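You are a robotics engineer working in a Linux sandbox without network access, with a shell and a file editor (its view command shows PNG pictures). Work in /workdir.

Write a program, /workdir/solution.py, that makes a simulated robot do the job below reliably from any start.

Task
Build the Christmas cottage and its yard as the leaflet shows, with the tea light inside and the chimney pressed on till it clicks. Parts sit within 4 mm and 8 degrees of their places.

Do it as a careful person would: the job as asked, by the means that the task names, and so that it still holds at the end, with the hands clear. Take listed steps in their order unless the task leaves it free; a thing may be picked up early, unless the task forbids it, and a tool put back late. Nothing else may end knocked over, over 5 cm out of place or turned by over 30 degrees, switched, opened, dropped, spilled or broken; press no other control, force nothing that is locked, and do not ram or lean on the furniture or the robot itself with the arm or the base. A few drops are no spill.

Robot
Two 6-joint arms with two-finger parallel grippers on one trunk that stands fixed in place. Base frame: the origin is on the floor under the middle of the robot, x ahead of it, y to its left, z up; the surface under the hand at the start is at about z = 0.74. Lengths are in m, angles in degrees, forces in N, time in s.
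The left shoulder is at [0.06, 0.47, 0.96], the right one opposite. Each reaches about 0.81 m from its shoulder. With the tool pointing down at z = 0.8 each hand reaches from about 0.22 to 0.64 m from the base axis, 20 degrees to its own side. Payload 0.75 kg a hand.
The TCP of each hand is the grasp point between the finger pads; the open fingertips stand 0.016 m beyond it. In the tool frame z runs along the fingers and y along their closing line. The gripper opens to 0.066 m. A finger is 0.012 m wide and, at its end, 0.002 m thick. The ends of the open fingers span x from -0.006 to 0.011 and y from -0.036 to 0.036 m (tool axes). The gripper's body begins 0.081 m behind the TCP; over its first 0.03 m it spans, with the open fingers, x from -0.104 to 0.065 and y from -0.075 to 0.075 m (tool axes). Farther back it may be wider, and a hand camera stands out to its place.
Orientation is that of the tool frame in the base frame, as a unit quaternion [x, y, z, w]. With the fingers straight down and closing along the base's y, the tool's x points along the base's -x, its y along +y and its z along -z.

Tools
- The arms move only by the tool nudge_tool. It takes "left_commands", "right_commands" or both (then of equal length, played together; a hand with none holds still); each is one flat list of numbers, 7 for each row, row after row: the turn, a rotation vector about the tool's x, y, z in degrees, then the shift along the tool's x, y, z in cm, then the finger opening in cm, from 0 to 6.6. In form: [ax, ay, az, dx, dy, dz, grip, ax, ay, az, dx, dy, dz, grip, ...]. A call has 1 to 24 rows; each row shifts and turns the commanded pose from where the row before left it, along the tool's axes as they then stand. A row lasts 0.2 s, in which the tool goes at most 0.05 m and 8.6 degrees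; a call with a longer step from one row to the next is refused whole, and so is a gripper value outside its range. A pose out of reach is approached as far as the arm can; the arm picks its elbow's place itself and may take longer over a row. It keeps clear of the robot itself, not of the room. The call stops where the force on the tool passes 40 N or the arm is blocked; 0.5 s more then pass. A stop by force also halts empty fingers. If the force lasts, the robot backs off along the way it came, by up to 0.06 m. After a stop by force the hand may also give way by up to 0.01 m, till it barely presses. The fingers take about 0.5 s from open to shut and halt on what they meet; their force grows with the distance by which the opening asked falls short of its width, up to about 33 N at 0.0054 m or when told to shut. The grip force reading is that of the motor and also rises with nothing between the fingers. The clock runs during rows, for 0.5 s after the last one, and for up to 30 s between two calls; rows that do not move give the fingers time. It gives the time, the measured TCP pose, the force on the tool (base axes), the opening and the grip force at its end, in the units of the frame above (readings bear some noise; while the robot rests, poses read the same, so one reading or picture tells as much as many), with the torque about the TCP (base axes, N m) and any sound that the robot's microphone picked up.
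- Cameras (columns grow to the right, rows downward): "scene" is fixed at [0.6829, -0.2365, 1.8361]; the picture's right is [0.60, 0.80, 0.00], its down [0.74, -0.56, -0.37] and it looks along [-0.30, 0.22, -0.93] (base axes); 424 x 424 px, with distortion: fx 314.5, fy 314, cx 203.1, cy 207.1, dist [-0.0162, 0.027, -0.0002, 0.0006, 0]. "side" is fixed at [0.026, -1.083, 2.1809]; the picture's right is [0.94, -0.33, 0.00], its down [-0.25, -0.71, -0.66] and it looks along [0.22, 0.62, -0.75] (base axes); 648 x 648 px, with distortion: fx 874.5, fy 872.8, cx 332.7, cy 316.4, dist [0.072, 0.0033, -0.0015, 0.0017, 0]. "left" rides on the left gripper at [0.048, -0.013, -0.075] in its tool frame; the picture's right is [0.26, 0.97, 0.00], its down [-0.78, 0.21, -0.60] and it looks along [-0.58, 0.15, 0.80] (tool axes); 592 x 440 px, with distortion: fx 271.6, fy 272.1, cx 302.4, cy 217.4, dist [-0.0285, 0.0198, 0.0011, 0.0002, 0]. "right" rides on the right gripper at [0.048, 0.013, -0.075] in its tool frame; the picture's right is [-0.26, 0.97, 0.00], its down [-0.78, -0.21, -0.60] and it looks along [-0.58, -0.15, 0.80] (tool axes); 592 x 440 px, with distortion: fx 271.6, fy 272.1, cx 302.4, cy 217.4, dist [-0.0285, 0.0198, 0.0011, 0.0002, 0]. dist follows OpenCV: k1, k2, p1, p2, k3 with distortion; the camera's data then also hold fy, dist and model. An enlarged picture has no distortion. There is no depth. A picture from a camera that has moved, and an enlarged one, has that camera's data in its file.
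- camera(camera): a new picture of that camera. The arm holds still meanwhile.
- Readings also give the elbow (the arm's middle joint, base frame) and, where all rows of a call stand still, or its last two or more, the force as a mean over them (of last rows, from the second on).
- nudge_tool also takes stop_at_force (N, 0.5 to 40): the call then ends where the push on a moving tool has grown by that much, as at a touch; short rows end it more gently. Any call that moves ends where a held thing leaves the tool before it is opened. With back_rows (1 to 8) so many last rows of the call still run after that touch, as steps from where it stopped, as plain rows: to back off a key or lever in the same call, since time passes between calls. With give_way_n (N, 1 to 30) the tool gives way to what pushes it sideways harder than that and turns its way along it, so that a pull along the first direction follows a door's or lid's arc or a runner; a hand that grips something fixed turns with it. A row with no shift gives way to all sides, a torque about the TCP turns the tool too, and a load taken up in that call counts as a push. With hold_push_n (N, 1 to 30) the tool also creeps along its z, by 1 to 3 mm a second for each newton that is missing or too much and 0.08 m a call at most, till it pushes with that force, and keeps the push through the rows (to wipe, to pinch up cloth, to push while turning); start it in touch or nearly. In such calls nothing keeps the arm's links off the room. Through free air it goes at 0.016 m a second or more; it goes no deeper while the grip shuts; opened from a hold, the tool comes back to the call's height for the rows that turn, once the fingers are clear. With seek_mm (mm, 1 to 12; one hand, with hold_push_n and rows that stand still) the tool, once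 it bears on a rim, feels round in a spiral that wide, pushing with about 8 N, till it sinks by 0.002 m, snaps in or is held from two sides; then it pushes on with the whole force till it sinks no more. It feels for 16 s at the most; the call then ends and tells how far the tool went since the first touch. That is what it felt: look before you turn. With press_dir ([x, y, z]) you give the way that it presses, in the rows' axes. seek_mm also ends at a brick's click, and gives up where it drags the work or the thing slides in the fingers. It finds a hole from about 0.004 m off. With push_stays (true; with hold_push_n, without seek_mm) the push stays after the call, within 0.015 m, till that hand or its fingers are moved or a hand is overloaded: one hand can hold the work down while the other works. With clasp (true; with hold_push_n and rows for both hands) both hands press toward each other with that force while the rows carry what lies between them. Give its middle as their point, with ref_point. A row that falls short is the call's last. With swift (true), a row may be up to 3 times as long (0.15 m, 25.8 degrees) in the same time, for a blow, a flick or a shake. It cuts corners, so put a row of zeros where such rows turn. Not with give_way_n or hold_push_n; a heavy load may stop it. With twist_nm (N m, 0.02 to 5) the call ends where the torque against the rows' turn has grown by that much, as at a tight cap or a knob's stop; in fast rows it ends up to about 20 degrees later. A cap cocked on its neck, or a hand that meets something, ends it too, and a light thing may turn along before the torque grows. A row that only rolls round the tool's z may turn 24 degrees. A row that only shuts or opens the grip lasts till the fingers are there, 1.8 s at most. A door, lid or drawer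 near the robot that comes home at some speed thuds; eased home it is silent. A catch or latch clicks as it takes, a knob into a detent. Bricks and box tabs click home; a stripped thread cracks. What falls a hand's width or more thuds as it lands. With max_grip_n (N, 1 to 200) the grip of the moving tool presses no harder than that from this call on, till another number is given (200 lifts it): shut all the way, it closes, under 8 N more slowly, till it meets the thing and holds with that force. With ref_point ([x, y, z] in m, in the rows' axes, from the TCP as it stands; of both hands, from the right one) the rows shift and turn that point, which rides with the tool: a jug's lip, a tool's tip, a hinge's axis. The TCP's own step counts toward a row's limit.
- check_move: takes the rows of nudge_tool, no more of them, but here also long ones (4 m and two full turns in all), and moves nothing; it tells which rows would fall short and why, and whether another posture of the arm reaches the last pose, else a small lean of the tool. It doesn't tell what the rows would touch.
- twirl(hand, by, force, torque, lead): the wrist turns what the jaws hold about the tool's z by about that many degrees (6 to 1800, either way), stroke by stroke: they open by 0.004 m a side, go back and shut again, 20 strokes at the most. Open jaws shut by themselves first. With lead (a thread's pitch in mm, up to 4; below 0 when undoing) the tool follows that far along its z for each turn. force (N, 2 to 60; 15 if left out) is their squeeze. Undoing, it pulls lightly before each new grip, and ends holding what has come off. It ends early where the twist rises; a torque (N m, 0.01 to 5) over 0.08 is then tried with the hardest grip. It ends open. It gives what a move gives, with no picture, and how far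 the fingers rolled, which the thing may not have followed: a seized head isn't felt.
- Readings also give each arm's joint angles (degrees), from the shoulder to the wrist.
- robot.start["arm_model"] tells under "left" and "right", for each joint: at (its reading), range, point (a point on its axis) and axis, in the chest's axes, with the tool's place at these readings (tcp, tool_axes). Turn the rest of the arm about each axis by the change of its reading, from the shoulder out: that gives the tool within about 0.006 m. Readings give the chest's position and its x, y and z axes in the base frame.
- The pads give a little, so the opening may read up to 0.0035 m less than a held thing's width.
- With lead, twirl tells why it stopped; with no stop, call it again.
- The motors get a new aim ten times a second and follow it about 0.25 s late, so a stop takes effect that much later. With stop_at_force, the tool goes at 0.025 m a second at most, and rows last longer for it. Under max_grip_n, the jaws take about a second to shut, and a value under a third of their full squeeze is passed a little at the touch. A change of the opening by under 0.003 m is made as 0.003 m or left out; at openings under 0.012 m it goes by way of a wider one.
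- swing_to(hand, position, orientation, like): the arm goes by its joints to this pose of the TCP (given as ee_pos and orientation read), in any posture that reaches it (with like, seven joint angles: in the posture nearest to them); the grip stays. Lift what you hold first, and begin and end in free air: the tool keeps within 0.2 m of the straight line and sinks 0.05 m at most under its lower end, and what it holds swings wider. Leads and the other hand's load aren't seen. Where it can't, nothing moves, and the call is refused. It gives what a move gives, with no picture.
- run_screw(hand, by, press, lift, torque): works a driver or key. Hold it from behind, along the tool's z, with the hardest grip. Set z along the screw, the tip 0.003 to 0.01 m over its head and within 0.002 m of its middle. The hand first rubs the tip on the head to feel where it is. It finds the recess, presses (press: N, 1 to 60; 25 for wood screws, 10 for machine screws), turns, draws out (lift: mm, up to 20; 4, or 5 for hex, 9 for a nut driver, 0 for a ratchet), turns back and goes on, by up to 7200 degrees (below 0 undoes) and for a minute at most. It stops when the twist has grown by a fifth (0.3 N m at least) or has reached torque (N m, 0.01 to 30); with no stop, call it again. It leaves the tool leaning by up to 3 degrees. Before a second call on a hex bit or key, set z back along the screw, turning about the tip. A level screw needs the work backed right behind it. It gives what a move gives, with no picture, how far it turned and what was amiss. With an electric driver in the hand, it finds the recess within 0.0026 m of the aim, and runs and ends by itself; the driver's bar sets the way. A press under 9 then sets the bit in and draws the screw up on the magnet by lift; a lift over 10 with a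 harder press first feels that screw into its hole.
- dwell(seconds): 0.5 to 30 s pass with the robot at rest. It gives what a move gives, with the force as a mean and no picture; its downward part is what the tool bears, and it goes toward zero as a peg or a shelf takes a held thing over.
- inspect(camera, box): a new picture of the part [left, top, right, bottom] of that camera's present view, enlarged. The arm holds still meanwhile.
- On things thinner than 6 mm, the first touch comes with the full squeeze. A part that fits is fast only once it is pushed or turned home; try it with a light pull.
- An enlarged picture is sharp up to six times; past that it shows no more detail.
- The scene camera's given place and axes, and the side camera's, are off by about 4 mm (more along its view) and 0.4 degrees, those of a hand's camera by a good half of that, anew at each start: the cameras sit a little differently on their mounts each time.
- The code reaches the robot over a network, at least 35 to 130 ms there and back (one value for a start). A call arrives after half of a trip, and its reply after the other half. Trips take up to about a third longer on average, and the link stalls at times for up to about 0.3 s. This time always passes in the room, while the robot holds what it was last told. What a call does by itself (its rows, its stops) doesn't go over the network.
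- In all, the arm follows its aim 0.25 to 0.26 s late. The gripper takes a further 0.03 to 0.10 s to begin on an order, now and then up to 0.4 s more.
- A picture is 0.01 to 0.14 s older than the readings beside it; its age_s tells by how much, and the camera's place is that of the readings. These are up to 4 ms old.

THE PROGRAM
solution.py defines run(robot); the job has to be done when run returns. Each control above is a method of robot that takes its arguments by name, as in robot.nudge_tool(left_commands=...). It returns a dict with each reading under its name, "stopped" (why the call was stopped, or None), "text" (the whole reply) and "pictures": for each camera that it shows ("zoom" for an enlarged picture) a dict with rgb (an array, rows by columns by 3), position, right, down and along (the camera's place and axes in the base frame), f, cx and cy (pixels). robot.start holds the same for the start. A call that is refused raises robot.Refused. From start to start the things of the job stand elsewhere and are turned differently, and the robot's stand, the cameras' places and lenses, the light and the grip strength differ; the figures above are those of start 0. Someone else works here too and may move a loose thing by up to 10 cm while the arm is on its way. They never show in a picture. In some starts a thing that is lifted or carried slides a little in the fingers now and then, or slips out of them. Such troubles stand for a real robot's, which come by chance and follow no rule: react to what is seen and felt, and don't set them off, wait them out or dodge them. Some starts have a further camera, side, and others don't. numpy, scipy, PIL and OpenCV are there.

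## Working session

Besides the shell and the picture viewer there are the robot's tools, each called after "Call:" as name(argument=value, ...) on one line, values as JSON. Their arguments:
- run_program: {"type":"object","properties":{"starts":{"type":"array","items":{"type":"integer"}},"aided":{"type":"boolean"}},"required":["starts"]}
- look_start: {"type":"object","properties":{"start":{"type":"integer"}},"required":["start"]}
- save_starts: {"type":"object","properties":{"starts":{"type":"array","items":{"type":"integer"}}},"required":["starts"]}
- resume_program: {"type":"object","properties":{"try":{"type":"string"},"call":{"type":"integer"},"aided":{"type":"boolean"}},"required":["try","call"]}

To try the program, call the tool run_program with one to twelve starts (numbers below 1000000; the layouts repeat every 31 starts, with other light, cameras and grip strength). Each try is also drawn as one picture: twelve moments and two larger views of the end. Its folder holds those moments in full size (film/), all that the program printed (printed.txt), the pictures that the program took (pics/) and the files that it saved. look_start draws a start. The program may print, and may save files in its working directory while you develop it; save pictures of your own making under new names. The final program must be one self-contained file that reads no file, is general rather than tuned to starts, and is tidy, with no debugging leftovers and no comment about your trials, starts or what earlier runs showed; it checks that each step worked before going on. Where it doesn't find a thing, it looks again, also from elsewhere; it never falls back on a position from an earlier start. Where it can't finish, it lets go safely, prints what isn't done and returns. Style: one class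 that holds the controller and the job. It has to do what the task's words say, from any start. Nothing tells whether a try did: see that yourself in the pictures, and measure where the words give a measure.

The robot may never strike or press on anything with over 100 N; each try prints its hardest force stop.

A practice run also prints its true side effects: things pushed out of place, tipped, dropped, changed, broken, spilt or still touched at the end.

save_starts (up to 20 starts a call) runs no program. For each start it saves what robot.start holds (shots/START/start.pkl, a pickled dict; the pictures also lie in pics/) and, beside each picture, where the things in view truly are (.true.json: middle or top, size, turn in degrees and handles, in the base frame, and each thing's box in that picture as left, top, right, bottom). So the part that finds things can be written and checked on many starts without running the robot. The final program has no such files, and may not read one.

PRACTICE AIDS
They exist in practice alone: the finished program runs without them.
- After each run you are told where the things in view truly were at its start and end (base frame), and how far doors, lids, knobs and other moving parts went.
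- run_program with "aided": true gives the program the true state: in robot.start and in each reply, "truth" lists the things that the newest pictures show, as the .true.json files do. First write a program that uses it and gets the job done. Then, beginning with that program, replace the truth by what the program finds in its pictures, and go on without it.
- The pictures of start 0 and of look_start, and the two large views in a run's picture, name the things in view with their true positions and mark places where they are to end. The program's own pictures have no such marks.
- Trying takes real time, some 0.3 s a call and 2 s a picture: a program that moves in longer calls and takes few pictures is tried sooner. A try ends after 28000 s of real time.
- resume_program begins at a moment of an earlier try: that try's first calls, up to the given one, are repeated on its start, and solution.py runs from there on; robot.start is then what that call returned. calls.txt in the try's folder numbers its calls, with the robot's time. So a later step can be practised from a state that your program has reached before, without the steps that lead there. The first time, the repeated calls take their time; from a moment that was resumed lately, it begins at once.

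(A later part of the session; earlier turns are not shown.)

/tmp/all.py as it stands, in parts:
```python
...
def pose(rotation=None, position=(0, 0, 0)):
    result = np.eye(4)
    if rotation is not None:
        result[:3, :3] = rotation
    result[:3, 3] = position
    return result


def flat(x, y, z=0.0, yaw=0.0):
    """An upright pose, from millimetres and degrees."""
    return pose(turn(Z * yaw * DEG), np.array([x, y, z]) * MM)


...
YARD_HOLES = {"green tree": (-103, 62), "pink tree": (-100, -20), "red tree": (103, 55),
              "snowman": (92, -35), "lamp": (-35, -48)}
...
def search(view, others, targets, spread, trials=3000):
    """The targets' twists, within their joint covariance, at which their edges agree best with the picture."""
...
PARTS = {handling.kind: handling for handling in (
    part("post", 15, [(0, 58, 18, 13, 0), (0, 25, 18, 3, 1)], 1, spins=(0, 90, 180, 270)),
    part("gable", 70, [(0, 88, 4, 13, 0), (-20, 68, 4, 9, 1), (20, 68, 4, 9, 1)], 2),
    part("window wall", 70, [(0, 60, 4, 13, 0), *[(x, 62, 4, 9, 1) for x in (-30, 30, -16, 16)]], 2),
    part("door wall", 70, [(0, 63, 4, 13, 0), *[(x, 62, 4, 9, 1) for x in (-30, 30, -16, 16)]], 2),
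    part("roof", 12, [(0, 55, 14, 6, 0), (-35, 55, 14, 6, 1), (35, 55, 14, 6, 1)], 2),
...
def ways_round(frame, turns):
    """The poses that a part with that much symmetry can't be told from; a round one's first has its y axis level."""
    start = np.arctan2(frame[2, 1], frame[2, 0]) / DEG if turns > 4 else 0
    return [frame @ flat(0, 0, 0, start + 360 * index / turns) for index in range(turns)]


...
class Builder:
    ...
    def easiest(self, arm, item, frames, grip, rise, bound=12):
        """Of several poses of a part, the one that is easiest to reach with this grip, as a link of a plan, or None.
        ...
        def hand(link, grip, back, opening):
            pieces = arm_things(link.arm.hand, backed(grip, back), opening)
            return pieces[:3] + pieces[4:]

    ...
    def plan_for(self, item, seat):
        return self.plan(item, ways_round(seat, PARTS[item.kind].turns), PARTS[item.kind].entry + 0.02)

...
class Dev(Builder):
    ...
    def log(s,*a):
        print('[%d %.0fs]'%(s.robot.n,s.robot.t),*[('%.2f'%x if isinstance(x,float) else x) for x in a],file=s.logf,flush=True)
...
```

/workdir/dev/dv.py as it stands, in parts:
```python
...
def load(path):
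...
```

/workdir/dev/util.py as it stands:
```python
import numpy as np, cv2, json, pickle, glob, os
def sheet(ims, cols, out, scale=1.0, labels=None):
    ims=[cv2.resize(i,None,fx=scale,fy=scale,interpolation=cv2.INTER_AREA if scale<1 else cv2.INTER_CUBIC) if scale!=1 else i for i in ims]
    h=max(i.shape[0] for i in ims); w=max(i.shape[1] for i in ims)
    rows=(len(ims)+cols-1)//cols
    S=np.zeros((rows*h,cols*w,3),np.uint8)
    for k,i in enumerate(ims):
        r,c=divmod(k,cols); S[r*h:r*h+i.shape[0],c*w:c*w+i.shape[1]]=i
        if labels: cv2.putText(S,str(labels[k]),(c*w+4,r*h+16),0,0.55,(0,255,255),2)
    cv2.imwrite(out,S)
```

Call:
run_program(starts=[152,183,214,138,200,134])

```text
start 152: the program ran to its end; ended at 1494 s after 918 calls; force stops 0; side effects: none; picture: runs/052_start152/film.png
truly, at the start (base frame, m): snowy yard base middle [0.516, 0.028, 0.752], turned -14.0 degrees; grooved corner post middle [0.386, 0.436, 0.785], turned -89.0 degrees; grooved corner post middle [0.386, 0.37, 0.785], turned -89.0 degrees; grooved corner post middle [0.387, 0.304, 0.785], turned -89.0 degrees; grooved corner post middle [0.387, 0.238, 0.785], turned -89.0 degrees; door wall middle [0.446, 0.402, 0.793], turned -89.0 degrees; window wall middle [0.447, 0.272, 0.793], turned -89.0 degrees; gable wall middle [0.506, 0.422, 0.812], turned -89.0 degrees; gable wall middle [0.581, 0.423, 0.812], turned -89.0 degrees; battery tea light middle [0.385, -0.182, 0.776], turned -104.0 degrees; cottage roof middle [0.557, 0.286, 0.794], turned -89.0 degrees; picket fence middle [0.415, -0.365, 0.77], turned -90.0 degrees; picket fence middle [0.47, -0.365, 0.77], turned -90.0 degrees; green brush tree middle [0.615, -0.2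, 0.804], turned -90.0 degrees; pink brush tree middle [0.53, -0.117, 0.753], turned -152.0 degrees; red brush tree middle [0.46, -0.517, 0.754], turned 2.0 degrees
truly, at the end (base frame, m): snowy yard base middle [0.417, 0.05, 0.752], turned -11.0 degrees; grooved corner post middle [0.379, 0.131, 0.787], turned -101.0 degrees; grooved corner post middle [0.483, 0.111, 0.787], turned 169.0 degrees; grooved corner post middle [0.469, 0.038, 0.787], turned 79.0 degrees; grooved corner post middle [0.365, 0.058, 0.787], turned -11.0 degrees; door wall middle [0.418, 0.048, 0.795], turned 169.0 degrees; window wall middle [0.432, 0.12, 0.795], turned 169.0 degrees; gable wall middle [0.477, 0.075, 0.814], turned 79.0 degrees; gable wall middle [0.372, 0.094, 0.814], turned 80.0 degrees; battery tea light middle [0.424, 0.085, 0.778], turned 71.0 degrees; cottage roof middle [0.424, 0.085, 0.859], turned -10.0 degrees; picket fence middle [0.458, -0.045, 0.772], turned -11.0 degrees; picket fence middle [0.345, -0.023, 0.772], turned -11.0 degrees; green brush tree middle [0.328, 0.131, 0.806], turned -154.0 degrees; pink brush tree middle [0.315, 0.05, 0.788], turned -175.0 degrees; red brush tree middle [0.529, 0.085, 0.796], turned 0.0 degrees
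The cottage and its yard are built.

start 183: the program ran to its end; ended at 1611 s after 916 calls; force stops 0; side effects: none; picture: runs/052_start183/film.png
truly, at the start (base frame, m): snowy yard base middle [0.516, 0.028, 0.752], turned -14.0 degrees; grooved corner post middle [0.386, 0.436, 0.785], turned -90.0 degrees; grooved corner post middle [0.386, 0.37, 0.785], turned -90.0 degrees; grooved corner post middle [0.387, 0.304, 0.785], turned -90.0 degrees; grooved corner post middle [0.387, 0.238, 0.785], turned -90.0 degrees; door wall middle [0.446, 0.402, 0.793], turned -90.0 degrees; window wall middle [0.447, 0.272, 0.793], turned -90.0 degrees; gable wall middle [0.506, 0.422, 0.812], turned -90.0 degrees; gable wall middle [0.581, 0.423, 0.812], turned -90.0 degrees; battery tea light middle [0.385, -0.182, 0.776], turned -104.0 degrees; cottage roof middle [0.557, 0.286, 0.794], turned -90.0 degrees; picket fence middle [0.415, -0.365, 0.77], turned -90.0 degrees; picket fence middle [0.47, -0.365, 0.77], turned -90.0 degrees; green brush tree middle [0.615, -0.2, 0.804], turned -90.0 degrees; pink brush tree middle [0.53, -0.117, 0.753], turned -152.0 degrees; red brush tree middle [0.46, -0.517, 0.754], turned 2.0 degrees
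truly, at the end (base frame, m): snowy yard base middle [0.427, 0.046, 0.752], turned -12.0 degrees; grooved corner post middle [0.391, 0.127, 0.787], turned -103.0 degrees; grooved corner post middle [0.495, 0.105, 0.787], turned 167.0 degrees; grooved corner post middle [0.479, 0.032, 0.787], turned 78.0 degrees; grooved corner post middle [0.375, 0.055, 0.787], turned -13.0 degrees; door wall middle [0.428, 0.043, 0.795], turned 168.0 degrees; window wall middle [0.443, 0.116, 0.795], turned -12.0 degrees; gable wall middle [0.486, 0.069, 0.814], turned 78.0 degrees; gable wall middle [0.383, 0.092, 0.814], turned 78.0 degrees; battery tea light middle [0.434, 0.08, 0.778], turned 107.0 degrees; cottage roof middle [0.435, 0.08, 0.859], turned -12.0 degrees; picket fence middle [0.465, -0.051, 0.772], turned 168.0 degrees; picket fence middle [0.352, -0.026, 0.772], turned 168.0 degrees; green brush tree middle [0.34, 0.129, 0.806], turned -145.0 degrees; pink brush tree middle [0.325, 0.048, 0.788], turned 7.0 degrees; red brush tree middle [0.539, 0.077, 0.796], turned 25.0 degrees
The cottage and its yard are built.

start 214: the program ran to its end; ended at 1618 s after 978 calls; force stops 0; side effects: none; picture: runs/052_start214/film.png
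truly, at the start (base frame, m): snowy yard base middle [0.516, 0.028, 0.752], turned -14.0 degrees; grooved corner post middle [0.386, 0.436, 0.785], turned -89.0 degrees; grooved corner post middle [0.386, 0.37, 0.785], turned -89.0 degrees; grooved corner post middle [0.387, 0.304, 0.785], turned -89.0 degrees; grooved corner post middle [0.387, 0.238, 0.785], turned -89.0 degrees; door wall middle [0.446, 0.402, 0.793], turned -89.0 degrees; window wall middle [0.447, 0.272, 0.793], turned -89.0 degrees; gable wall middle [0.506, 0.422, 0.812], turned -89.0 degrees; gable wall middle [0.581, 0.423, 0.812], turned -89.0 degrees; battery tea light middle [0.385, -0.182, 0.776], turned -104.0 degrees; cottage roof middle [0.557, 0.286, 0.794], turned -89.0 degrees; picket fence middle [0.415, -0.365, 0.77], turned -90.0 degrees; picket fence middle [0.47, -0.365, 0.77], turned -90.0 degrees; green brush tree middle [0.615, -0.2, 0.804], turned -90.0 degrees; pink brush tree middle [0.53, -0.117, 0.753], turned -152.0 degrees; red brush tree middle [0.46, -0.517, 0.754], turned 2.0 degrees
truly, at the end (base frame, m): snowy yard base middle [0.416, 0.049, 0.752], turned -11.0 degrees; grooved corner post middle [0.378, 0.13, 0.787], turned -101.0 degrees; grooved corner post middle [0.482, 0.11, 0.787], turned 169.0 degrees; grooved corner post middle [0.467, 0.037, 0.787], turned 79.0 degrees; grooved corner post middle [0.363, 0.058, 0.787], turned -11.0 degrees; door wall middle [0.416, 0.047, 0.795], turned 169.0 degrees; window wall middle [0.429, 0.12, 0.795], turned -11.0 degrees; gable wall middle [0.474, 0.073, 0.814], turned -101.0 degrees; gable wall middle [0.371, 0.095, 0.814], turned -101.0 degrees; battery tea light middle [0.423, 0.084, 0.778],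 turned 124.0 degrees; cottage roof middle [0.424, 0.084, 0.859], turned -12.0 degrees; picket fence middle [0.457, -0.046, 0.772], turned -11.0 degrees; picket fence middle [0.343, -0.024, 0.772], turned -11.0 degrees; green brush tree middle [0.327, 0.13, 0.806], turned -149.0 degrees; pink brush tree middle [0.314, 0.049, 0.788], turned -174.0 degrees; red brush tree middle [0.527, 0.083, 0.796], turned 31.0 degrees
The cottage and its yard are built.

start 138: the program ran to its end; ended at 1838 s after 1074 calls; force stops 0; side effects: none; picture: runs/052_start138/film.png
truly, at the start (base frame, m): snowy yard base middle [0.461, 0.028, 0.752], turned 87.0 degrees; grooved corner post middle [0.341, 0.414, 0.785], turned -90.0 degrees; grooved corner post middle [0.341, 0.348, 0.785], turned -90.0 degrees; grooved corner post middle [0.341, 0.282, 0.785], turned -90.0 degrees; grooved corner post middle [0.342, 0.216, 0.785], turned -90.0 degrees; door wall middle [0.401, 0.379, 0.793], turned -90.0 degrees; window wall middle [0.402, 0.249, 0.793], turned -90.0 degrees; gable wall middle [0.461, 0.399, 0.812], turned -90.0 degrees; gable wall middle [0.536, 0.4, 0.812], turned -90.0 degrees; battery tea light middle [0.308, -0.264, 0.765], turned -43.0 degrees; cottage roof middle [0.512, 0.263, 0.794], turned -90.0 degrees; picket fence middle [0.357, -0.351, 0.77], turned -94.0 degrees; picket fence middle [0.412, -0.355, 0.77], turned -94.0 degrees; green brush tree middle [0.526, -0.108, 0.782], turned -109.0 degrees; pink brush tree middle [0.688, -0.32, 0.753], turned -91.0 degrees; red brush tree middle [0.593, -0.438, 0.788], turned 12.0 degrees
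truly, at the end (base frame, m): snowy yard base middle [0.366, 0.035, 0.752], turned 86.0 degrees; grooved corner post middle [0.291, -0.013, 0.787], turned -4.0 degrees; grooved corner post middle [0.298, 0.093, 0.787], turned -94.0 degrees; grooved corner post middle [0.372, 0.087, 0.787], turned 176.0 degrees; grooved corner post middle [0.364, -0.018, 0.787], turned 85.0 degrees; door wall middle [0.368, 0.034, 0.795], turned -94.0 degrees; window wall middle [0.295, 0.039, 0.795], turned -94.0 degrees; gable wall middle [0.335, 0.09, 0.814], turned -4.0 degrees; gable wall middle [0.327, -0.016, 0.814], turned 176.0 degrees; battery tea light middle [0.332, 0.038, 0.778], turned -129.0 degrees; cottage roof middle [0.331, 0.037, 0.859], turned -95.0 degrees; picket fence middle [0.456, 0.086, 0.772], turned -94.0 degrees; picket fence middle [0.448, -0.029, 0.772], turned 86.0 degrees; green brush tree middle [0.297, -0.064, 0.806], turned 132.0 degrees; pink brush tree middle [0.379, -0.067, 0.788], turned 49.0 degrees; red brush tree middle [0.319, 0.141, 0.796], turned 15.0 degrees
The cottage and its yard are built.

start 200: the program ran to its end; ended at 2010 s after 1126 calls; force stops 0; side effects: none; picture: runs/052_start200/film.png
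truly, at the start (base frame, m): snowy yard base middle [0.461, 0.028, 0.752], turned 87.0 degrees; grooved corner post middle [0.341, 0.414, 0.785], turned -90.0 degrees; grooved corner post middle [0.341, 0.348, 0.785], turned -90.0 degrees; grooved corner post middle [0.341, 0.282, 0.785], turned -90.0 degrees; grooved corner post middle [0.342, 0.216, 0.785], turned -90.0 degrees; door wall middle [0.401, 0.379, 0.793], turned -90.0 degrees; window wall middle [0.402, 0.249, 0.793], turned -90.0 degrees; gable wall middle [0.461, 0.399, 0.812], turned -90.0 degrees; gable wall middle [0.536, 0.4, 0.812], turned -90.0 degrees; battery tea light middle [0.308, -0.264, 0.765], turned -43.0 degrees; cottage roof middle [0.512, 0.263, 0.794], turned -90.0 degrees; picket fence middle [0.357, -0.351, 0.77], turned -94.0 degrees; picket fence middle [0.412, -0.355, 0.77], turned -94.0 degrees; green brush tree middle [0.526, -0.108, 0.782], turned -109.0 degrees; pink brush tree middle [0.688, -0.32, 0.753], turned -91.0 degrees; red brush tree middle [0.593, -0.438, 0.788], turned 12.0 degrees
truly, at the end (base frame, m): snowy yard base middle [0.367, 0.028, 0.752], turned 86.0 degrees; grooved corner post middle [0.291, -0.02, 0.787], turned -4.0 degrees; grooved corner post middle [0.299, 0.086, 0.787], turned -94.0 degrees; grooved corner post middle [0.372, 0.08, 0.787], turned 176.0 degrees; grooved corner post middle [0.365, -0.025, 0.787], turned 86.0 degrees; door wall middle [0.369, 0.028, 0.795], turned 86.0 degrees; window wall middle [0.295, 0.034, 0.795], turned -94.0 degrees; gable wall middle [0.336, 0.083, 0.814], turned 176.0 degrees; gable wall middle [0.328, -0.023, 0.814], turned 176.0 degrees; battery tea light middle [0.332, 0.031, 0.778],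 turned -137.0 degrees; cottage roof middle [0.332, 0.03, 0.859], turned -94.0 degrees; picket fence middle [0.457, 0.079, 0.772], turned -94.0 degrees; picket fence middle [0.448, -0.036, 0.772], turned 86.0 degrees; green brush tree middle [0.297, -0.071, 0.806], turned 156.0 degrees; pink brush tree middle [0.379, -0.074, 0.788], turned -77.0 degrees; red brush tree middle [0.319, 0.134, 0.796], turned 6.0 degrees
The cottage and its yard are built.

start 134: the program ran to its end; ended at 1433 s after 871 calls; force stops 0; side effects: none; picture: runs/052_start134/film.png
truly, at the start (base frame, m): snowy yard base middle [0.457, -0.025, 0.752], turned -1.0 degrees; grooved corner post middle [0.357, 0.449, 0.785], turned -93.0 degrees; grooved corner post middle [0.353, 0.384, 0.785], turned -93.0 degrees; grooved corner post middle [0.349, 0.318, 0.785], turned -93.0 degrees; grooved corner post middle [0.346, 0.252, 0.785], turned -93.0 degrees; door wall middle [0.415, 0.411, 0.793], turned -93.0 degrees; window wall middle [0.408, 0.281, 0.793], turned -93.0 degrees; gable wall middle [0.476, 0.428, 0.812], turned -93.0 degrees; gable wall middle [0.551, 0.424, 0.812], turned -93.0 degrees; battery tea light middle [0.634, -0.295, 0.759], turned -93.0 degrees; cottage roof middle [0.536, 0.267, 0.794], turned -137.0 degrees; picket fence middle [0.354, -0.361, 0.77], turned -91.0 degrees; picket fence middle [0.409, -0.362, 0.77], turned -91.0 degrees; green brush tree middle [0.612, -0.2, 0.798], turned 144.0 degrees; pink brush tree middle [0.495, -0.513, 0.753], turned 177.0 degrees; red brush tree middle [0.554, -0.368, 0.794], turned -91.0 degrees
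truly, at the end (base frame, m): snowy yard base middle [0.373, 0.039, 0.752], turned 2.0 degrees; grooved corner post middle [0.317, 0.109, 0.787], turned -88.0 degrees; grooved corner post middle [0.423, 0.113, 0.787], turned -178.0 degrees; grooved corner post middle [0.426, 0.039, 0.787], turned 92.0 degrees; grooved corner post middle [0.32, 0.035, 0.787], turned 2.0 degrees; door wall middle [0.374, 0.037, 0.795], turned -178.0 degrees; window wall middle [0.371, 0.111, 0.795], turned -178.0 degrees; gable wall middle [0.424, 0.075, 0.814], turned 92.0 degrees; gable wall middle [0.318, 0.072, 0.814], turned 92.0 degrees; battery tea light middle [0.371, 0.073, 0.778], turned 136.0 degrees; cottage roof middle [0.373, 0.073, 0.859], turned -178.0 degrees; picket fence middle [0.434, -0.044, 0.772], turned -178.0 degrees; picket fence middle [0.319, -0.049, 0.772], turned 2.0 degrees; green brush tree middle [0.268, 0.097, 0.806], turned 163.0 degrees; pink brush tree middle [0.274, 0.015, 0.788], turned 85.0 degrees; red brush tree middle [0.474, 0.098, 0.796], turned 37.0 degrees
The cottage and its yard are built.
```

```bash
cd /workdir && cp bak/final_051.py solution.py && for d in runs/052_*; do echo "== $d"; grep -E "TROUBLE|ASIDE|GAVE|ALL DONE|reply" $d/log.txt | cut -c1-150; done
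```

```text
== runs/052_start134
[559 904s]   reply ['heard: snap']
[866 1421s] ALL DONE []
== runs/052_start138
[66 151s] ASIDE green tree
[605 1006s]   reply ['heard: snap']
[822 1433s] ASIDE snowman
[1069 1826s] ALL DONE []
== runs/052_start152
[575 932s]   reply ['heard: snap']
[913 1481s] ALL DONE []
== runs/052_start183
[589 1025s]   reply ['heard: snap']
[911 1598s] ALL DONE []
== runs/052_start200
[66 150s] ASIDE green tree
[602 980s]   reply ['heard: snap']
[696 1190s]   reply ['heard: thud', 'stopped in row 24 (left hand): the held thing left the tool; the commanded pose is now the measured one'] [-0.1, 
[696 1190s] TROUBLE the pink tree slipped out of the fingers
[706 1203s] ASIDE pink tree
[706 1203s] TROUBLE no grip gets hold of the pink tree
[872 1610s] TROUBLE the snowman sits badly in the fingers
[873 1613s] ASIDE snowman
[1121 1999s] ALL DONE []
== runs/052_start214
[295 539s] TROUBLE the tea light sits badly in the fingers
[647 1078s]   reply ['heard: snap']
[973 1605s] ALL DONE []
```

```bash
cd /workdir && dev/lr 052 200 660 790 | grep -v "see#" | cut -c1-230 | head -70; sed -n 80,140p dev/devkit.py
```

```text
[663 1088s] RESULT green tree [-0.04 -0.25 -0.24 -0.16 -0.02 -0.07]
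[663 1088s] ===== pink tree 1213s real
[663 1088s] PLAN pink tree 12.3s start right 135/r3 0.11 end right 10/r2 0.06 meet -59/r0 0.7 = 24.0
[671 1116s] closed pink tree 20.40 22.00 [-1.26 -0.   -0.2   0.   -0.21  0.  ]
[673 1119s] PLAN pink tree 9.5s start right 134/r3 0.00 end left -10/r2 3.88 meet -10/r2 0.0 = 21.4
[687 1160s] closed pink tree 12.30 14.00 [-0.12  0.   -0.29  0.   -0.12 -0.  ]
[693 1164s] passed pink tree
[693 1164s] PLAN pink tree 0.0s start left -10/r2 0.00 end left -10/r2 3.61  = 16.1
[696 1190s]   reply ['heard: thud', 'stopped in row 24 (left hand): the held thing left the tool; the commanded pose is now the measured one'] [-0.1, 0.2, 0.8] [-0.1, -0.
[696 1190s] TROUBLE the pink tree slipped out of the fingers
[698 1193s]   doubt
[706 1203s] PIN#203 pink tree True [368.79  22.53 783.79] tilt 59 0.78/0.13/0.44 0.76/0.11/0.09 0.58/0.09/0.38 0.72/0.09/0.42 0.87/0.07/0.58
[706 1203s] PLAN pink tree 54.8s none
[706 1203s] PLAN pink tree 53.1s none
[706 1203s] ASIDE pink tree
[706 1203s] PLAN pink tree 53.7s none
[706 1203s] PLAN pink tree 53.8s none
[706 1203s] PLAN pink tree 52.5s none
[706 1203s] PLAN pink tree 52.3s none
[706 1203s] PLAN pink tree 51.7s none
[706 1203s] TROUBLE no grip gets hold of the pink tree
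[706 1203s]   doubt
[717 1253s] PIN#206 pink tree False [368.79  22.53 783.79] tilt 59 0.46/0.05/0.28 1.00/0.03/0.00 0.82/0.03/0.00 0.31/0.03/0.00 1.00/0.03/0.00
[738 1302s] PIN#212 pink tree True [ 501.96 -111.76  754.25] tilt 105 0.67/2.36/0.77 0.40/1.42/0.38 0.38/1.36/0.37 0.32/1.05/0.27 0.26/0.74/0.37
[738 1302s] PLAN pink tree 20.3s start right -90/r3 0.72 end left -10/r2 5.73 meet -10/r2 0.0 = 25.5
[748 1347s] closed pink tree 20.40 22.00 [-1.11 -0.   -1.4   0.   -0.23 -0.  ]
[750 1351s] PLAN pink tree 15.5s start right -90/r3 0.00 end left -10/r2 4.62 meet -10/r2 0.0 = 23.6
[765 1388s] closed pink tree 13.20 14.00 [-0.93 -0.   -0.65 -0.   -0.36  0.  ]
[771 1391s]   seek#219 pink tree 0.83>0.86
[771 1391s] passed pink tree
[771 1391s] PLAN pink tree 0.0s start left -10/r2 0.00 end left -10/r2 4.47  = 18.5
[780 1420s]   seek#222 pink tree 0.89>0.90
[787 1430s] hover [-0.19  1.35 14.57  0.29  0.08  0.21]
[788 1432s] touch [-0.06  0.36 10.65 -0.15 -0.12  0.04]
[789 1433s] press [-1.3   3.04  8.45  0.64  0.33  0.05] 4
[790 1435s] lower -2.00 [ 0.13 -0.22 -0.19 -0.1   0.   -0.15]
    def plan(s,item,*a,**k):
        t=time.process_time(); p=super().plan(item,*a,**k); tl=lambda g:'%d/r%d'%(np.degrees(np.arctan2(-g.pose[2,0],-g.pose[2,2])),g.rank)
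        if p and not hasattr(p,'end'): s.log('PLAN',item.name,'%.1fs'%(time.process_time()-t),'makeshift',p.start.arm.hand,tl(p.start.grip),'lean',p.start.grip.lean,float(p.start.cost)); return p
        s.log('PLAN',item.name,'%.1fs'%(time.process_time()-t),*(('start',p.start.arm.hand,tl(p.start.grip),float(p.start.cost),'end',p.end.arm.hand,tl(p.end.grip),float(p.end.cost),'meet %s %.1f'%(tl(p.meeting.grip),p.meeting.cost) if p.meeting else 'STOP %s'%(p.end.frame[:3,3]*1e3).round() if p.stopover else '','= %.1f'%p.cost) if p else ('none',)))
        return p
    def pinpoint(s,item):
        before=item.pose; shots=super().pinpoint(item); s.aimed(shots[-1]); os.makedirs('see',exist_ok=True)
        cv2.imwrite('see/pin%03d.jpg'%s.k,np.hstack([draw(h.views[-1],s.others(),[item])[:424] for h in shots]),[1,90])
        s.log('PIN#%d'%s.k,item.name,item.sure,middle_of(item)*1e3,'tilt %.0f'%np.degrees(np.arccos(item.pose[2,2].clip(-1,1))),*getattr(s,'notes',[])); s.notes=[]
        s.k+=1
        if not item.sure: s.pin=(item.name,before,shots); s.save('pin'); del s.pin
        return shots
    def dump(s,path,obj):
        class P(pickle.Pickler):
            def persistent_id(p,o): return 'marks' if isinstance(o,np.ndarray) and o.ndim==2 and o.shape[1]==14 else next((k for k,v in SHAPES.items() if v is o),None) if isinstance(o,Record) and hasattr(o,'solids') else None
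        with open(path,'wb') as f: P(f).dump(obj)
    def save(s,name):
        for a in s.arms.values(): a.view=None
        s.dump('cp_%s_%d.pkl'%(name.replace(' ',''),s.robot.n),(s.robot.n,{k:v for k,v in vars(s).items() if k not in('robot','logf','fits','lastfit')+('moves',)*(name!='end')}))
    def restore(s,path):
        class Up(pickle.Unpickler):
            def persistent_load(p,k): return SHAPES.get(k)
        n,d=Up(open(path,'rb')).load(); d.pop('t0'); vars(s).update(d); s.robot.n=n
def truths(reply):
    t=reply.get('truth') or []
    return t['things'] if isinstance(t,dict) else t
def run(robot):
    b=Dev(robot)
    try: body(b)
    except Exception: traceback.print_exc(file=b.logf); print('EXC')
    b.save('end')
```

```bash
cd /workdir && grep -n "tree" src/b_shapes.py src/c_vision.py | cut -c1-200; grep -n "def tree" -A14 src/b_shapes.py
```

```text
src/b_shapes.py:124:def tree(colour, radius, height):
src/b_shapes.py:130:YARD_HOLES = {"green tree": (-103, 62), "pink tree": (-100, -20), "red tree": (103, 55),
src/b_shapes.py:132:BOARD_HOLES = {"green tree": (-90, 95), "pink tree": (-5, 95), "red tree": (80, 95),
src/b_shapes.py:194:    "green tree": tree("green", 17.6, 105), "red tree": tree("red", 15.8, 85), "pink tree": tree("pink", 15.6, 68),
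src/c_vision.py:295:    """Whether a tree, were it there, would have another tree's colour."""
124:def tree(colour, radius, height):
125-    return shape(peg(3.5), lathe("pine", [(11, 0), (11, 13.5)]), lathe("pine", [(2, 13.5), (2, 18.5)], sides=6),
126-                 lathe(colour, [(radius, 18.5), (1.5, height)]))
127-
128-
129-SOCKETS = [(-53, -2), (53, -2), (53, 72), (-53, 72)]
130-YARD_HOLES = {"green tree": (-103, 62), "pink tree": (-100, -20), "red tree": (103, 55),
131-              "snowman": (92, -35), "lamp": (-35, -48)}
132-BOARD_HOLES = {"green tree": (-90, 95), "pink tree": (-5, 95), "red tree": (80, 95),
133-               "snowman": (-15, 0), "lamp": (-90, 0)}
134-CLIPS = [(-105, -50), (-25, -50), (25, -50), (105, -50), (-109, 10), (-61, 10), (-109, 85), (-61, 85)]
135-OUTLINE = [(sx * x, sy * y) for x, y in ((130, 94), (122, 102)) for sx in (-1, 1) for sy in (-1, 1)]
136-SQUARE = [(x, y) for x in (-135, 135) for y in (-140, 140)]
137-STONE = [(10.3 * np.sin(a), -8 * np.cos(a)) for a in np.arange(7) * 2 * np.pi / 7]
138-
```

```bash
cd /workdir && cat > dev/treestat.py <<'E'
import re,glob,collections
rows=[]
for f in sorted(glob.glob('runs/0[2-5]*/log.txt')):
    run=f.split('/')[1]
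    if run[:3] in ('042','043'): continue
    cur=None
    for l in open(f):
        m=re.match(r'\[(\d+) (\d+)s\] closed (\w+) tree ([\d.]+) ([\d.]+)',l)
        t=re.match(r'\[(\d+) (\d+)s\]',l)
        def close(res):
            global cur
            if cur: rows.append((run,cur[0],cur[1],int(t[2])-cur[2],res,cur[3])); cur=None
        if m: close('passed'); cur=[m[3],float(m[5]),int(m[2]),[]]
        elif cur and 'seek#' in l and cur[0]+' tree' in l and '->' in l: cur[3].append(l.split('->')[1].strip())
        elif cur and 'slipped out' in l: close('SLIP')
        elif cur and ('RESULT' in l or '=====' in l or 'PIN#' in l): close('ok')
c=collections.Counter(); T=collections.Counter(); S=collections.Counter(); K=collections.Counter()
for r in rows: k=r[1:3]; c[k]+=1; T[k]+=r[3]; S[k]+=r[4]=='SLIP'; K[k]+=bool(r[5])
for k in sorted(c): print(k,c[k],'mean s',T[k]//c[k],'slips',S[k],'slid',K[k])
for r in rows:
    if r[4]=='SLIP' or r[5]: print(r)
E
python dev/treestat.py; cat dev/dv.py; ls runs/0[2-5]*/cp_chimney* | wc -l
```

```text
('green', 15.0) 37 mean s 37 slips 2 slid 11
('green', 21.0) 1 mean s 83 slips 0 slid 0
('green', 22.0) 11 mean s 34 slips 1 slid 0
('green', 25.0) 40 mean s 49 slips 1 slid 3
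('green', 30.0) 1 mean s 42 slips 0 slid 0
('green', 35.0) 1 mean s 32 slips 0 slid 0
('green', 41.0) 51 mean s 42 slips 0 slid 8
('pink', 14.0) 22 mean s 59 slips 3 slid 0
('pink', 21.0) 1 mean s 29 slips 0 slid 0
('pink', 22.0) 32 mean s 35 slips 0 slid 1
('pink', 25.0) 21 mean s 34 slips 7 slid 0
('pink', 32.0) 5 mean s 18 slips 0 slid 0
('pink', 33.0) 84 mean s 40 slips 1 slid 6
('red', 15.0) 35 mean s 39 slips 2 slid 1
('red', 21.0) 1 mean s 46 slips 0 slid 0
('red', 22.0) 22 mean s 31 slips 0 slid 1
('red', 25.0) 16 mean s 77 slips 0 slid 1
('red', 29.0) 1 mean s 52 slips 0 slid 0
('red', 34.0) 13 mean s 48 slips 0 slid 0
('red', 37.0) 73 mean s 44 slips 1 slid 4
('023_start1', 'pink', 25.0, 79, 'SLIP', [])
('025_start0', 'pink', 25.0, 95, 'SLIP', [])
('025_start3', 'pink', 25.0, 2, 'SLIP', [])
('025_start7', 'pink', 25.0, 2, 'SLIP', [])
('025_start7', 'pink', 25.0, 3, 'SLIP', [])
('025_start7', 'pink', 25.0, 2, 'SLIP', [])
('025_start7', 'pink', 14.0, 209, 'SLIP', [])
('026_start7', 'pink', 25.0, 2, 'SLIP', [])
('028_start14', 'green', 41.0, 42, 'passed', ['[-0.72 -2.91  1.27 -2.27  0.17 -0.95]'])
('028_start14', 'pink', 22.0, 51, 'passed', ['[-0.36  0.25 -0.14  1.65  0.7  -1.85]'])
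('028_start32', 'pink', 33.0, 90, 'ok', ['[  0.38  -2.44  -0.09 -10.24  -1.22   0.07]'])
('028_start43', 'pink', 33.0, 38, 'ok', ['[-2.81  1.28 -1.1  -1.17  8.23  0.32]'])
('029_start31', 'red', 15.0, 8, 'SLIP', [])
('029_start34', 'red', 37.0, 9, 'SLIP', [])
('029_start41', 'green', 22.0, 9, 'SLIP', [])
('029_start41', 'green', 25.0, 47, 'ok', ['[-0.02  0.33 -0.21  0.1  -0.13  0.  ]'])
('029_start42', 'pink', 33.0, 8, 'SLIP', [])
('029_start44', 'green', 15.0, 7, 'SLIP', [])
('029_start46', 'green', 41.0, 49, 'ok', ['[ 0.01  0.04  0.03  0.23 -0.    0.  ]'])
('029_start46', 'pink', 33.0, 44, 'ok', ['[-0.31  0.6   0.4   4.28  0.91 -0.13]'])
('029_start7', 'green', 15.0, 7, 'SLIP', [])
('029_start7', 'green', 25.0, 45, 'ok', ['[ 5.12 -4.29  0.67 -4.68 -4.96  0.08]'])
('030_start18', 'green', 15.0, 34, 'passed', ['[-0.3  -0.92  2.26 -0.62 -0.14 -0.13]'])
('030_start18', 'red', 22.0, 39, 'passed', ['[-0.65 -1.41  1.24 -3.75  4.36  2.25]'])
('030_start19', 'pink', 14.0, 2, 'SLIP', [])
('030_start23', 'red', 37.0, 47, 'passed', ['[ 2.67 -0.55  0.34  0.77  0.63 -2.69]'])
('032_start16', 'green', 15.0, 52, 'passed', ['[-0.1  -0.94  2.81 -0.32 -0.25 -0.05]'])
('032_start21', 'green', 15.0, 48, 'passed', ['[-0.28 -0.73  2.34 -0.09 -0.4   0.01]'])
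('032_start21', 'red', 15.0, 73, 'passed', ['[-1.91 -4.67 -0.61 -9.88  2.47  0.03]', '[ 0.42 -2.63 -1.14  0.17 -0.    0.08]'])
('032_start47', 'green', 15.0, 46, 'passed', ['[ 0.01 -1.09  1.99  0.26 -0.09  0.06]'])
('032_start50', 'pink', 33.0, 41, 'ok', ['[ 0.32 -0.78  0.82 -4.26 -0.28  2.07]'])
('032_start54', 'green', 15.0, 36, 'passed', ['[-0.11 -0.88  2.28 -0.62 -0.27 -0.12]'])
('032_start54', 'red', 25.0, 63, 'ok', ['[-2.05  3.76  0.84  6.82  2.76  0.02]'])
('032_start7', 'green', 15.0, 34, 'passed', ['[ 0.09 -4.45  2.65 -2.23 -0.21 -0.42]'])
('033_start26', 'red', 37.0, 44, 'ok', ['[-0.01 -0.09 -1.02 -0.17 -0.02  0.  ]'])
('033_start28', 'green', 25.0, 4, 'SLIP', [])
('038_start45', 'green', 41.0, 41, 'ok', ['[-1.38 -0.11  0.74  4.11  1.7   2.36]', '[-0.08 -8.65 -1.94 -0.33  0.94 -4.07]'])
('038_start48', 'green', 25.0, 51, 'ok', ['[ 0.23  0.16  0.18  0.93 -1.85 -0.01]'])
('038_start51', 'green', 15.0, 40, 'passed', ['[ 0.02 -1.18  2.58 -0.51 -0.26 -0.08]'])
('038_start51', 'green', 41.0, 46, 'ok', ['[-0.1   0.29 -0.29 -2.35  0.41 -0.01]'])
('038_start56', 'red', 37.0, 36, 'ok', ['[11.16 -0.73 -0.02  0.44  1.62 -6.27]'])
('038_start58', 'green', 41.0, 39, 'passed', ['[-0.7  -2.12  1.21 -4.29  0.7  -1.99]'])
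('040_start65', 'green', 15.0, 73, 'ok', ['[-3.72  5.3   3.39  3.55  3.38  0.05]'])
('040_start65', 'red', 37.0, 37, 'ok', ['[ 0.11 -0.01 -0.04 -0.33 -1.31 -0.01]'])
('040_start67', 'green', 41.0, 40, 'ok', ['[ 7.74  0.13 -1.67 -0.84  1.05 -4.71]'])
('041_start107', 'green', 41.0, 40, 'ok', ['[ 3.49  1.94 -0.58 -1.21  0.61 -4.48]'])
('041_start70', 'green', 15.0, 41, 'ok', ['[ 0.89 -1.11  1.49 -1.19 -0.65 -0.01]'])
('041_start71', 'green', 15.0, 38, 'ok', ['[-0.43  0.81 -1.48  0.89 -0.7  -0.51]'])
('041_start72', 'red', 15.0, 16, 'SLIP', [])
('041_start73', 'pink', 33.0, 48, 'ok', ['[-2.17  0.11  1.78 -1.31  4.85 -0.22]'])
('041_start77', 'green', 15.0, 34, 'passed', ['[  3.94  -0.97 -19.47  -1.07   0.16  -0.25]'])
('052_start138', 'green', 41.0, 41, 'ok', ['[ 4.04  1.61 -0.47 -1.84  0.99 -7.08]'])
('052_start183', 'pink', 33.0, 35, 'passed', ['[ 3.93 -1.42  0.47 -2.25 -5.64  8.36]'])
('052_start200', 'pink', 14.0, 30, 'SLIP', [])
import sys,glob,pickle,json,time; sys.path.insert(0,'/workdir/dev')
from util import sheet
_s=''.join(open(f).read() for f in sorted(glob.glob('/workdir/src/*.py')))+'\n'+open('/workdir/dev/devkit.py').read()
open('/tmp/all.py','w').write(_s); exec(compile(_s,'/tmp/all.py','exec'))
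def load(path):
    class Up(pickle.Unpickler):
        def persistent_load(p,k): return SHAPES.get(k)
    b=Dev.__new__(Dev); n,d=Up(open(sorted(glob.glob(path))[-1],'rb')).load(); vars(b).update(d); b.logf=sys.stdout; b.robot=Record(n=n,t=0)
    b.fixed=[fixture(f.shape.solids[0]) for f in b.fixed]
    for t in b.things.values(): t.faults=Counter(getattr(t,'faults',[])); t.setbacks=getattr(t,'setbacks',0)
    for t in b.things.values():
        if hasattr(t,'grip'): t.grip.way=getattr(t.grip,'way',(0,0))
    return b
66
```

```bash
cd /workdir && cat > dev/treeseq.py <<'E'
import re,glob,sys
for f in sorted(sum((glob.glob('runs/%s*/log.txt'%r) for r in sys.argv[1:]),[])):
    run=f.split('/')[1]; cur=None; seq={}
    for l in open(f):
        m=re.search(r'===== (.*?)( \d+s real)?$',l.strip())
        if m: cur=m[1]
        m=re.search(r'PLAN (\w+) tree \S+ start (\w+) (\S+) (\S+) end (\w+) (\S+) (\S+) (.*)= (\S+)',l)
        if m and cur==m[1]+' tree':
            s=seq.setdefault(m[1],[])
            if not s: s.append('(%s)'%m[9])
            if m[4]=='0.00': s.append(m[2][0].upper()+m[3]+(' STOP' if 'STOP' in m[8] else ''))
    n=int(run.split('start')[1])%31
    for k,s in seq.items():
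        if any('r1' in x or 'r2' in x for x in s): print(run,'L%d'%n,k,*s)
E
python dev/treeseq.py 032 033 038 040 041 052; ls -d runs/03[238]* runs/04[01]* runs/052* | wc -l
```

```text
032_start16 L16 green (7.5) R44/r2 L45/r0
032_start19 L19 red (14.3) R135/r0 L58/r2 R45/r0
032_start20 L20 green (7.5) R45/r2 L45/r0
032_start21 L21 green (7.6) R44/r2 L46/r0
032_start21 L21 red (9.6) R-59/r2 R-69/r2 L120/r3 R20/r0
032_start47 L16 green (7.5) R45/r2 L45/r0
032_start54 L23 green (7.6) R45/r2 L45/r0
032_start54 L23 red (14.4) R135/r3 L-73/r0 R30/r1
032_start7 L7 green (7.5) R45/r2 L45/r0
033_start24 L24 green (7.5) R45/r2 L45/r0
033_start28 L28 pink (12.6) R-105/r3 L20/r1
033_start28 L28 red (10.8) R105/r0 R104/r0 L45/r2
033_start30 L30 green (3.6) R30/r2
033_start30 L30 pink (12.4) L45/r2
038_start112 L19 red (14.5) R134/r3 L-74/r0 R30/r1
038_start122 L29 green (7.6) R45/r2 L45/r0
038_start122 L29 red (16.1) R149/r3 L76/r0 R30/r1
038_start38 L7 green (7.5) R44/r2 L44/r0
038_start48 L17 green (1.5) R30/r1
038_start48 L17 red (11.3) R51/r0 L39/r2
038_start51 L20 green (7.5) R45/r2 L45/r0
038_start56 L25 green (1.5) R30/r1
038_start56 L25 red (8.6) R105/r0 R105/r0 L31/r2
038_start58 L27 green (6.5) R105/r0 R105/r0 L-1/r1
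038_start58 L27 pink (17.4) R150/r3 L9/r2
040_start62 L0 green (1.1) R20/r1
040_start62 L0 red (9.3) R45/r2 L52/r0
040_start63 L1 green (6.1) R119/r0 L19/r1
040_start63 L1 red (1.8) R19/r1
040_start64 L2 green (7.6) R45/r2 L45/r0
040_start65 L3 green (3.0) R29/r2
040_start66 L4 green (1.6) R29/r1
040_start66 L4 red (8.8) R105/r0 R104/r0 L-1/r1
040_start67 L5 green (6.1) R105/r0 R105/r0 L19/r1
040_start68 L6 green (1.1) R20/r1
040_start68 L6 red (9.3) R45/r2 L52/r0
041_start107 L14 pink (21.0) R135/r3 L-59/r0 R20/r2
041_start107 L14 red (9.3) R45/r2 L51/r0
041_start70 L8 green (4.3) R38/r2
041_start71 L9 green (9.4) R105/r0 R105/r0 L51/r2
041_start72 L10 green (1.2) R20/r1
041_start72 L10 red (9.3) R45/r2 R-120/r3 L29/r0
041_start73 L11 green (1.8) R29/r1
041_start73 L11 red (9.1) R37/r2 L52/r0
041_start74 L12 green (7.6) R44/r2 L45/r0
041_start74 L12 red (14.5) R135/r3 L-73/r0 R29/r1
041_start75 L13 green (8.0) R45/r2 L45/r0
041_start77 L15 green (7.5) R44/r2 L45/r0
052_start134 L10 red (12.3) R45/r2 L52/r0
052_start138 L14 green (10.6) R105/r0 R105/r0 L19/r2
052_start138 L14 pink (21.9) R134/r3 L-10/r2
052_start138 L14 red (12.4) R60/r2 L46/r0
052_start152 L28 pink (15.1) R-104/r0 L20/r1
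052_start152 L28 red (12.1) R105/r0 R104/r0 L31/r2
052_start183 L28 pink (15.1) R-104/r0 L19/r1
052_start183 L28 red (12.8) R105/r0 R105/r0 L45/r2
052_start200 L14 green (10.6) R105/r0 R105/r0 L19/r2
052_start200 L14 pink (24.0) R134/r3 L-10/r2 R-90/r3 L-10/r2
052_start200 L14 red (12.4) R60/r2 L45/r0
052_start214 L28 pink (15.1) R-105/r0 L20/r1
052_start214 L28 red (12.5) R105/r0 R104/r0 L38/r2
46
```

```bash
cd /workdir && export OMP_NUM_THREADS=1 && python dev/treeseq.py 032 033 038 040 041 052 | awk '{k=$2" "$3; last[k]=$1" "$3} END{for (k in last) print last[k]}' | sort > dev/conecases.txt; wc -l dev/conecases.txt; cat > dev/t120.py <<'E'
from dv import *
import dv,io
part_=int(sys.argv[1]); dv.CONE_COST=float(sys.argv[2])
prev={'green':'chimney','pink':'greentree','red':'pinktree'}
for i,l in enumerate(open('/workdir/dev/conecases.txt')):
    if i%2!=part_: continue
    run,c=l.split(); name=c+' tree'
    try: b=load('/workdir/runs/%s/cp_%s_*.pkl'%(run,prev[c]))
    except Exception as e: print(run,c,'ERR',e); continue
    it=b.things[name]; seat=b.things['base'].pose@flat(*YARD_HOLES[name]); b.logf=io.StringIO()
    b.plan_for(it,seat); ends={}
    for arm in b.arms.values():
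        for g in PARTS[name].grips:
            if g.rank in (0,3):
                k=b.easiest(arm,it,ways_round(seat,24),g,0.032)
                if k: key=arm.hand[0]+str(g.rank); ends[key]=min(ends.get(key,99),round(float(k.cost+g.cost),1))
    print(run,'L%d'%(int(run.split('start')[1])%31),'up' if it.pose[2,2]>.9 else 'lies',b.logf.getvalue().split('PLAN')[1].strip(),ends,flush=True)
E
cd dev; (python t120.py 0 12 > /tmp/c0.txt 2>&1 & python t120.py 1 12 > /tmp/c1.txt 2>&1; wait); cat /tmp/c0.txt /tmp/c1.txt
```

```text
45 dev/conecases.txt
032_start21 L21 up green tree 6.8s start right 38/r0 0.34 end right 38/r0 0.30 STOP [329.  52. 760.] = 9.1 {'l0': 0.7}
032_start47 L16 up green tree 8.4s start right 38/r0 0.45 end right 38/r0 0.31 STOP [326.  60. 760.] = 9.2 {'l0': 0.7}
032_start54 L23 lies red tree 4.5s start right -59/r0 2.47 end right 29/r0 0.24 meet 119/r3 1.0 = 15.0 {'r0': 0.4}
033_start30 L30 up green tree 4.6s start right 38/r2 0.22 end right 38/r2 0.22  = 15.4 {}
038_start112 L19 lies red tree 5.9s start right 135/r3 0.15 end right 20/r1 0.11 meet -75/r0 1.5 = 26.5 {'r0': 0.4}
038_start122 L29 lies red tree 3.0s start right 150/r3 2.48 end right 29/r1 0.24 meet 75/r0 1.0 = 28.1 {'r0': 0.7}
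038_start48 L17 up green tree 0.4s start right 29/r0 0.90 end right 29/r0 0.75  = 1.8 {'l0': 0.7, 'r0': 0.8}
038_start51 L20 up green tree 7.1s start right 38/r0 0.54 end right 38/r0 0.56 STOP [350.  74. 760.] = 9.6 {'l0': 0.7}
038_start56 L25 lies red tree 5.3s start right 105/r0 0.00 end left 38/r1 1.60 meet 38/r1 0.0 = 20.6 {}
038_start58 L27 lies pink tree 9.0s start right 150/r3 1.30 end left -10/r2 1.63 meet -10/r2 0.0 = 29.4 {'r0': 0.4}
040_start62 L0 up red tree 13.9s start right 45/r2 0.29 end left 52/r0 0.96 meet 52/r0 0.4 = 21.3 {'l0': 0.6}
040_start63 L1 up red tree 1.2s start right 20/r0 0.06 end right 20/r0 2.38  = 2.5 {'r0': 2.4}
040_start65 L3 up green tree 6.3s start right 29/r2 0.13 end right 29/r2 0.23  = 15.0 {}
040_start66 L4 lies red tree 8.1s start right 119/r3 0.35 end left 52/r0 3.49 meet 52/r0 1.2 = 11.1 {'l0': 4.6}
040_start68 L6 up green tree 0.6s start right 20/r0 1.07 end right 20/r0 1.50  = 2.6 {'l0': 1.5, 'r0': 1.5}
041_start70 L8 up green tree 6.1s start right 20/r0 1.12 end right 20/r0 1.02 STOP [289. -13. 760.] = 14.1 {'l0': 2.2}
041_start72 L10 up green tree 0.4s start right 20/r0 0.95 end right 20/r0 1.74  = 2.7 {'l0': 1.5, 'r0': 1.8}
041_start73 L11 up red tree 9.3s start right 38/r2 0.21 end left 52/r0 0.62 meet 52/r0 0.6 = 21.1 {'l0': 0.7}
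041_start74 L12 lies red tree 5.0s start right 135/r3 0.15 end right 20/r1 0.14 meet -75/r0 1.6 = 26.5 {'r0': 1.5}
041_start77 L15 up green tree 4.9s start right 38/r0 2.29 end right 38/r0 0.30 STOP [337.  18. 760.] = 11.1 {'l0': 0.7}
052_start200 L14 lies green tree 5.0s start right 59/r0 0.59 end right 59/r0 2.16 STOP [ 565. -365.  758.] = 12.6 {'r0': 0.7}
052_start200 L14 up red tree 12.4s start right 59/r2 0.50 end left 45/r0 0.39 meet 45/r0 1.2 = 21.4 {'l0': 0.7}
052_start214 L28 lies red tree 7.2s start right 105/r0 0.00 end left 38/r2 0.98 meet 38/r2 0.0 = 21.5 {}
032_start21 L21 lies red tree 4.9s start right 59/r0 0.68 end right 59/r0 0.71 STOP [ 596. -356.  758.] = 10.9 {'r0': 0.7}
032_start54 L23 up green tree 6.6s start right 29/r0 0.63 end right 29/r0 0.73 STOP [333.  63. 760.] = 9.7 {'l0': 0.7}
033_start24 L24 up green tree 6.7s start right 20/r0 1.25 end right 20/r0 1.03 STOP [337. -50. 760.] = 13.4 {'l0': 0.7}
033_start30 L30 up pink tree 5.8s start right 29/r0 0.17 end right 29/r0 0.29 STOP [335.  -4. 760.] = 14.0 {'l0': 6.1}
038_start122 L29 up green tree 5.1s start right 38/r0 0.86 end right 38/r0 0.30 STOP [411.  65. 760.] = 9.6 {'l0': 0.7}
038_start38 L7 up green tree 6.7s start right 38/r0 0.68 end right 38/r0 0.52 STOP [329.  78. 760.] = 9.7 {'l0': 0.7}
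038_start48 L17 up red tree 8.8s start right 52/r0 1.45 end left 38/r2 0.72 meet 38/r2 0.6 = 23.3 {}
038_start56 L25 up green tree 0.3s start right 38/r0 1.88 end right 38/r0 0.33  = 2.6 {'l0': 0.7, 'r0': 0.8}
038_start58 L27 lies green tree 5.2s start right 135/r3 0.16 end left 20/r0 2.70 meet 20/r0 0.3 = 8.2 {'l0': 2.7, 'r0': 0.7}
040_start62 L0 up green tree 0.6s start right 29/r0 0.57 end right 29/r0 0.72  = 1.5 {'r0': 0.8}
040_start63 L1 lies green tree 3.7s start right 119/r3 0.05 end left 38/r0 0.30 meet 38/r0 0.9 = 6.6 {'l0': 0.7}
040_start64 L2 up green tree 6.3s start right 29/r0 0.62 end right 29/r0 0.57 STOP [326. -46. 760.] = 9.4 {'l0': 0.7}
040_start66 L4 up green tree 0.7s start right 20/r0 1.05 end right 20/r0 3.59  = 4.7 {'l0': 1.1, 'r0': 3.6}
040_start67 L5 lies green tree 6.6s start right 119/r3 0.32 end left 38/r0 0.30 meet 38/r0 0.9 = 7.0 {'l0': 0.7}
040_start68 L6 up red tree 11.7s start right 45/r2 0.29 end left 52/r0 1.00 meet 52/r0 0.4 = 21.3 {'l0': 0.7}
041_start71 L9 lies green tree 3.7s start right 105/r0 0.00 end left 59/r1 2.31 meet 59/r1 0.0 = 22.0 {}
041_start73 L11 up green tree 0.2s start right 38/r0 1.71 end right 38/r0 0.30  = 2.4 {'l0': 1.4, 'r0': 0.7}
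041_start74 L12 up green tree 5.5s start right 29/r0 0.57 end right 29/r0 0.63 STOP [361. -17. 760.] = 9.5 {'l0': 0.7}
041_start75 L13 up green tree 8.2s start right 29/r0 0.57 end right 29/r0 0.57 STOP [318.  68. 760.] = 9.4 {'l0': 0.7}
052_start134 L10 up red tree 11.8s start right 45/r2 0.27 end left 52/r0 0.99 meet 52/r0 0.4 = 21.3 {'l0': 1.2}
052_start200 L14 lies pink tree 11.4s start right 135/r3 0.11 end right 10/r2 0.06 meet -59/r0 0.7 = 33.0 {'r0': 0.3}
052_start214 L28 lies pink tree 5.7s start right -105/r0 2.08 end left 20/r1 0.07 meet 20/r1 0.9 = 24.1 {'l0': 0.3, 'r0': 0.4}
```

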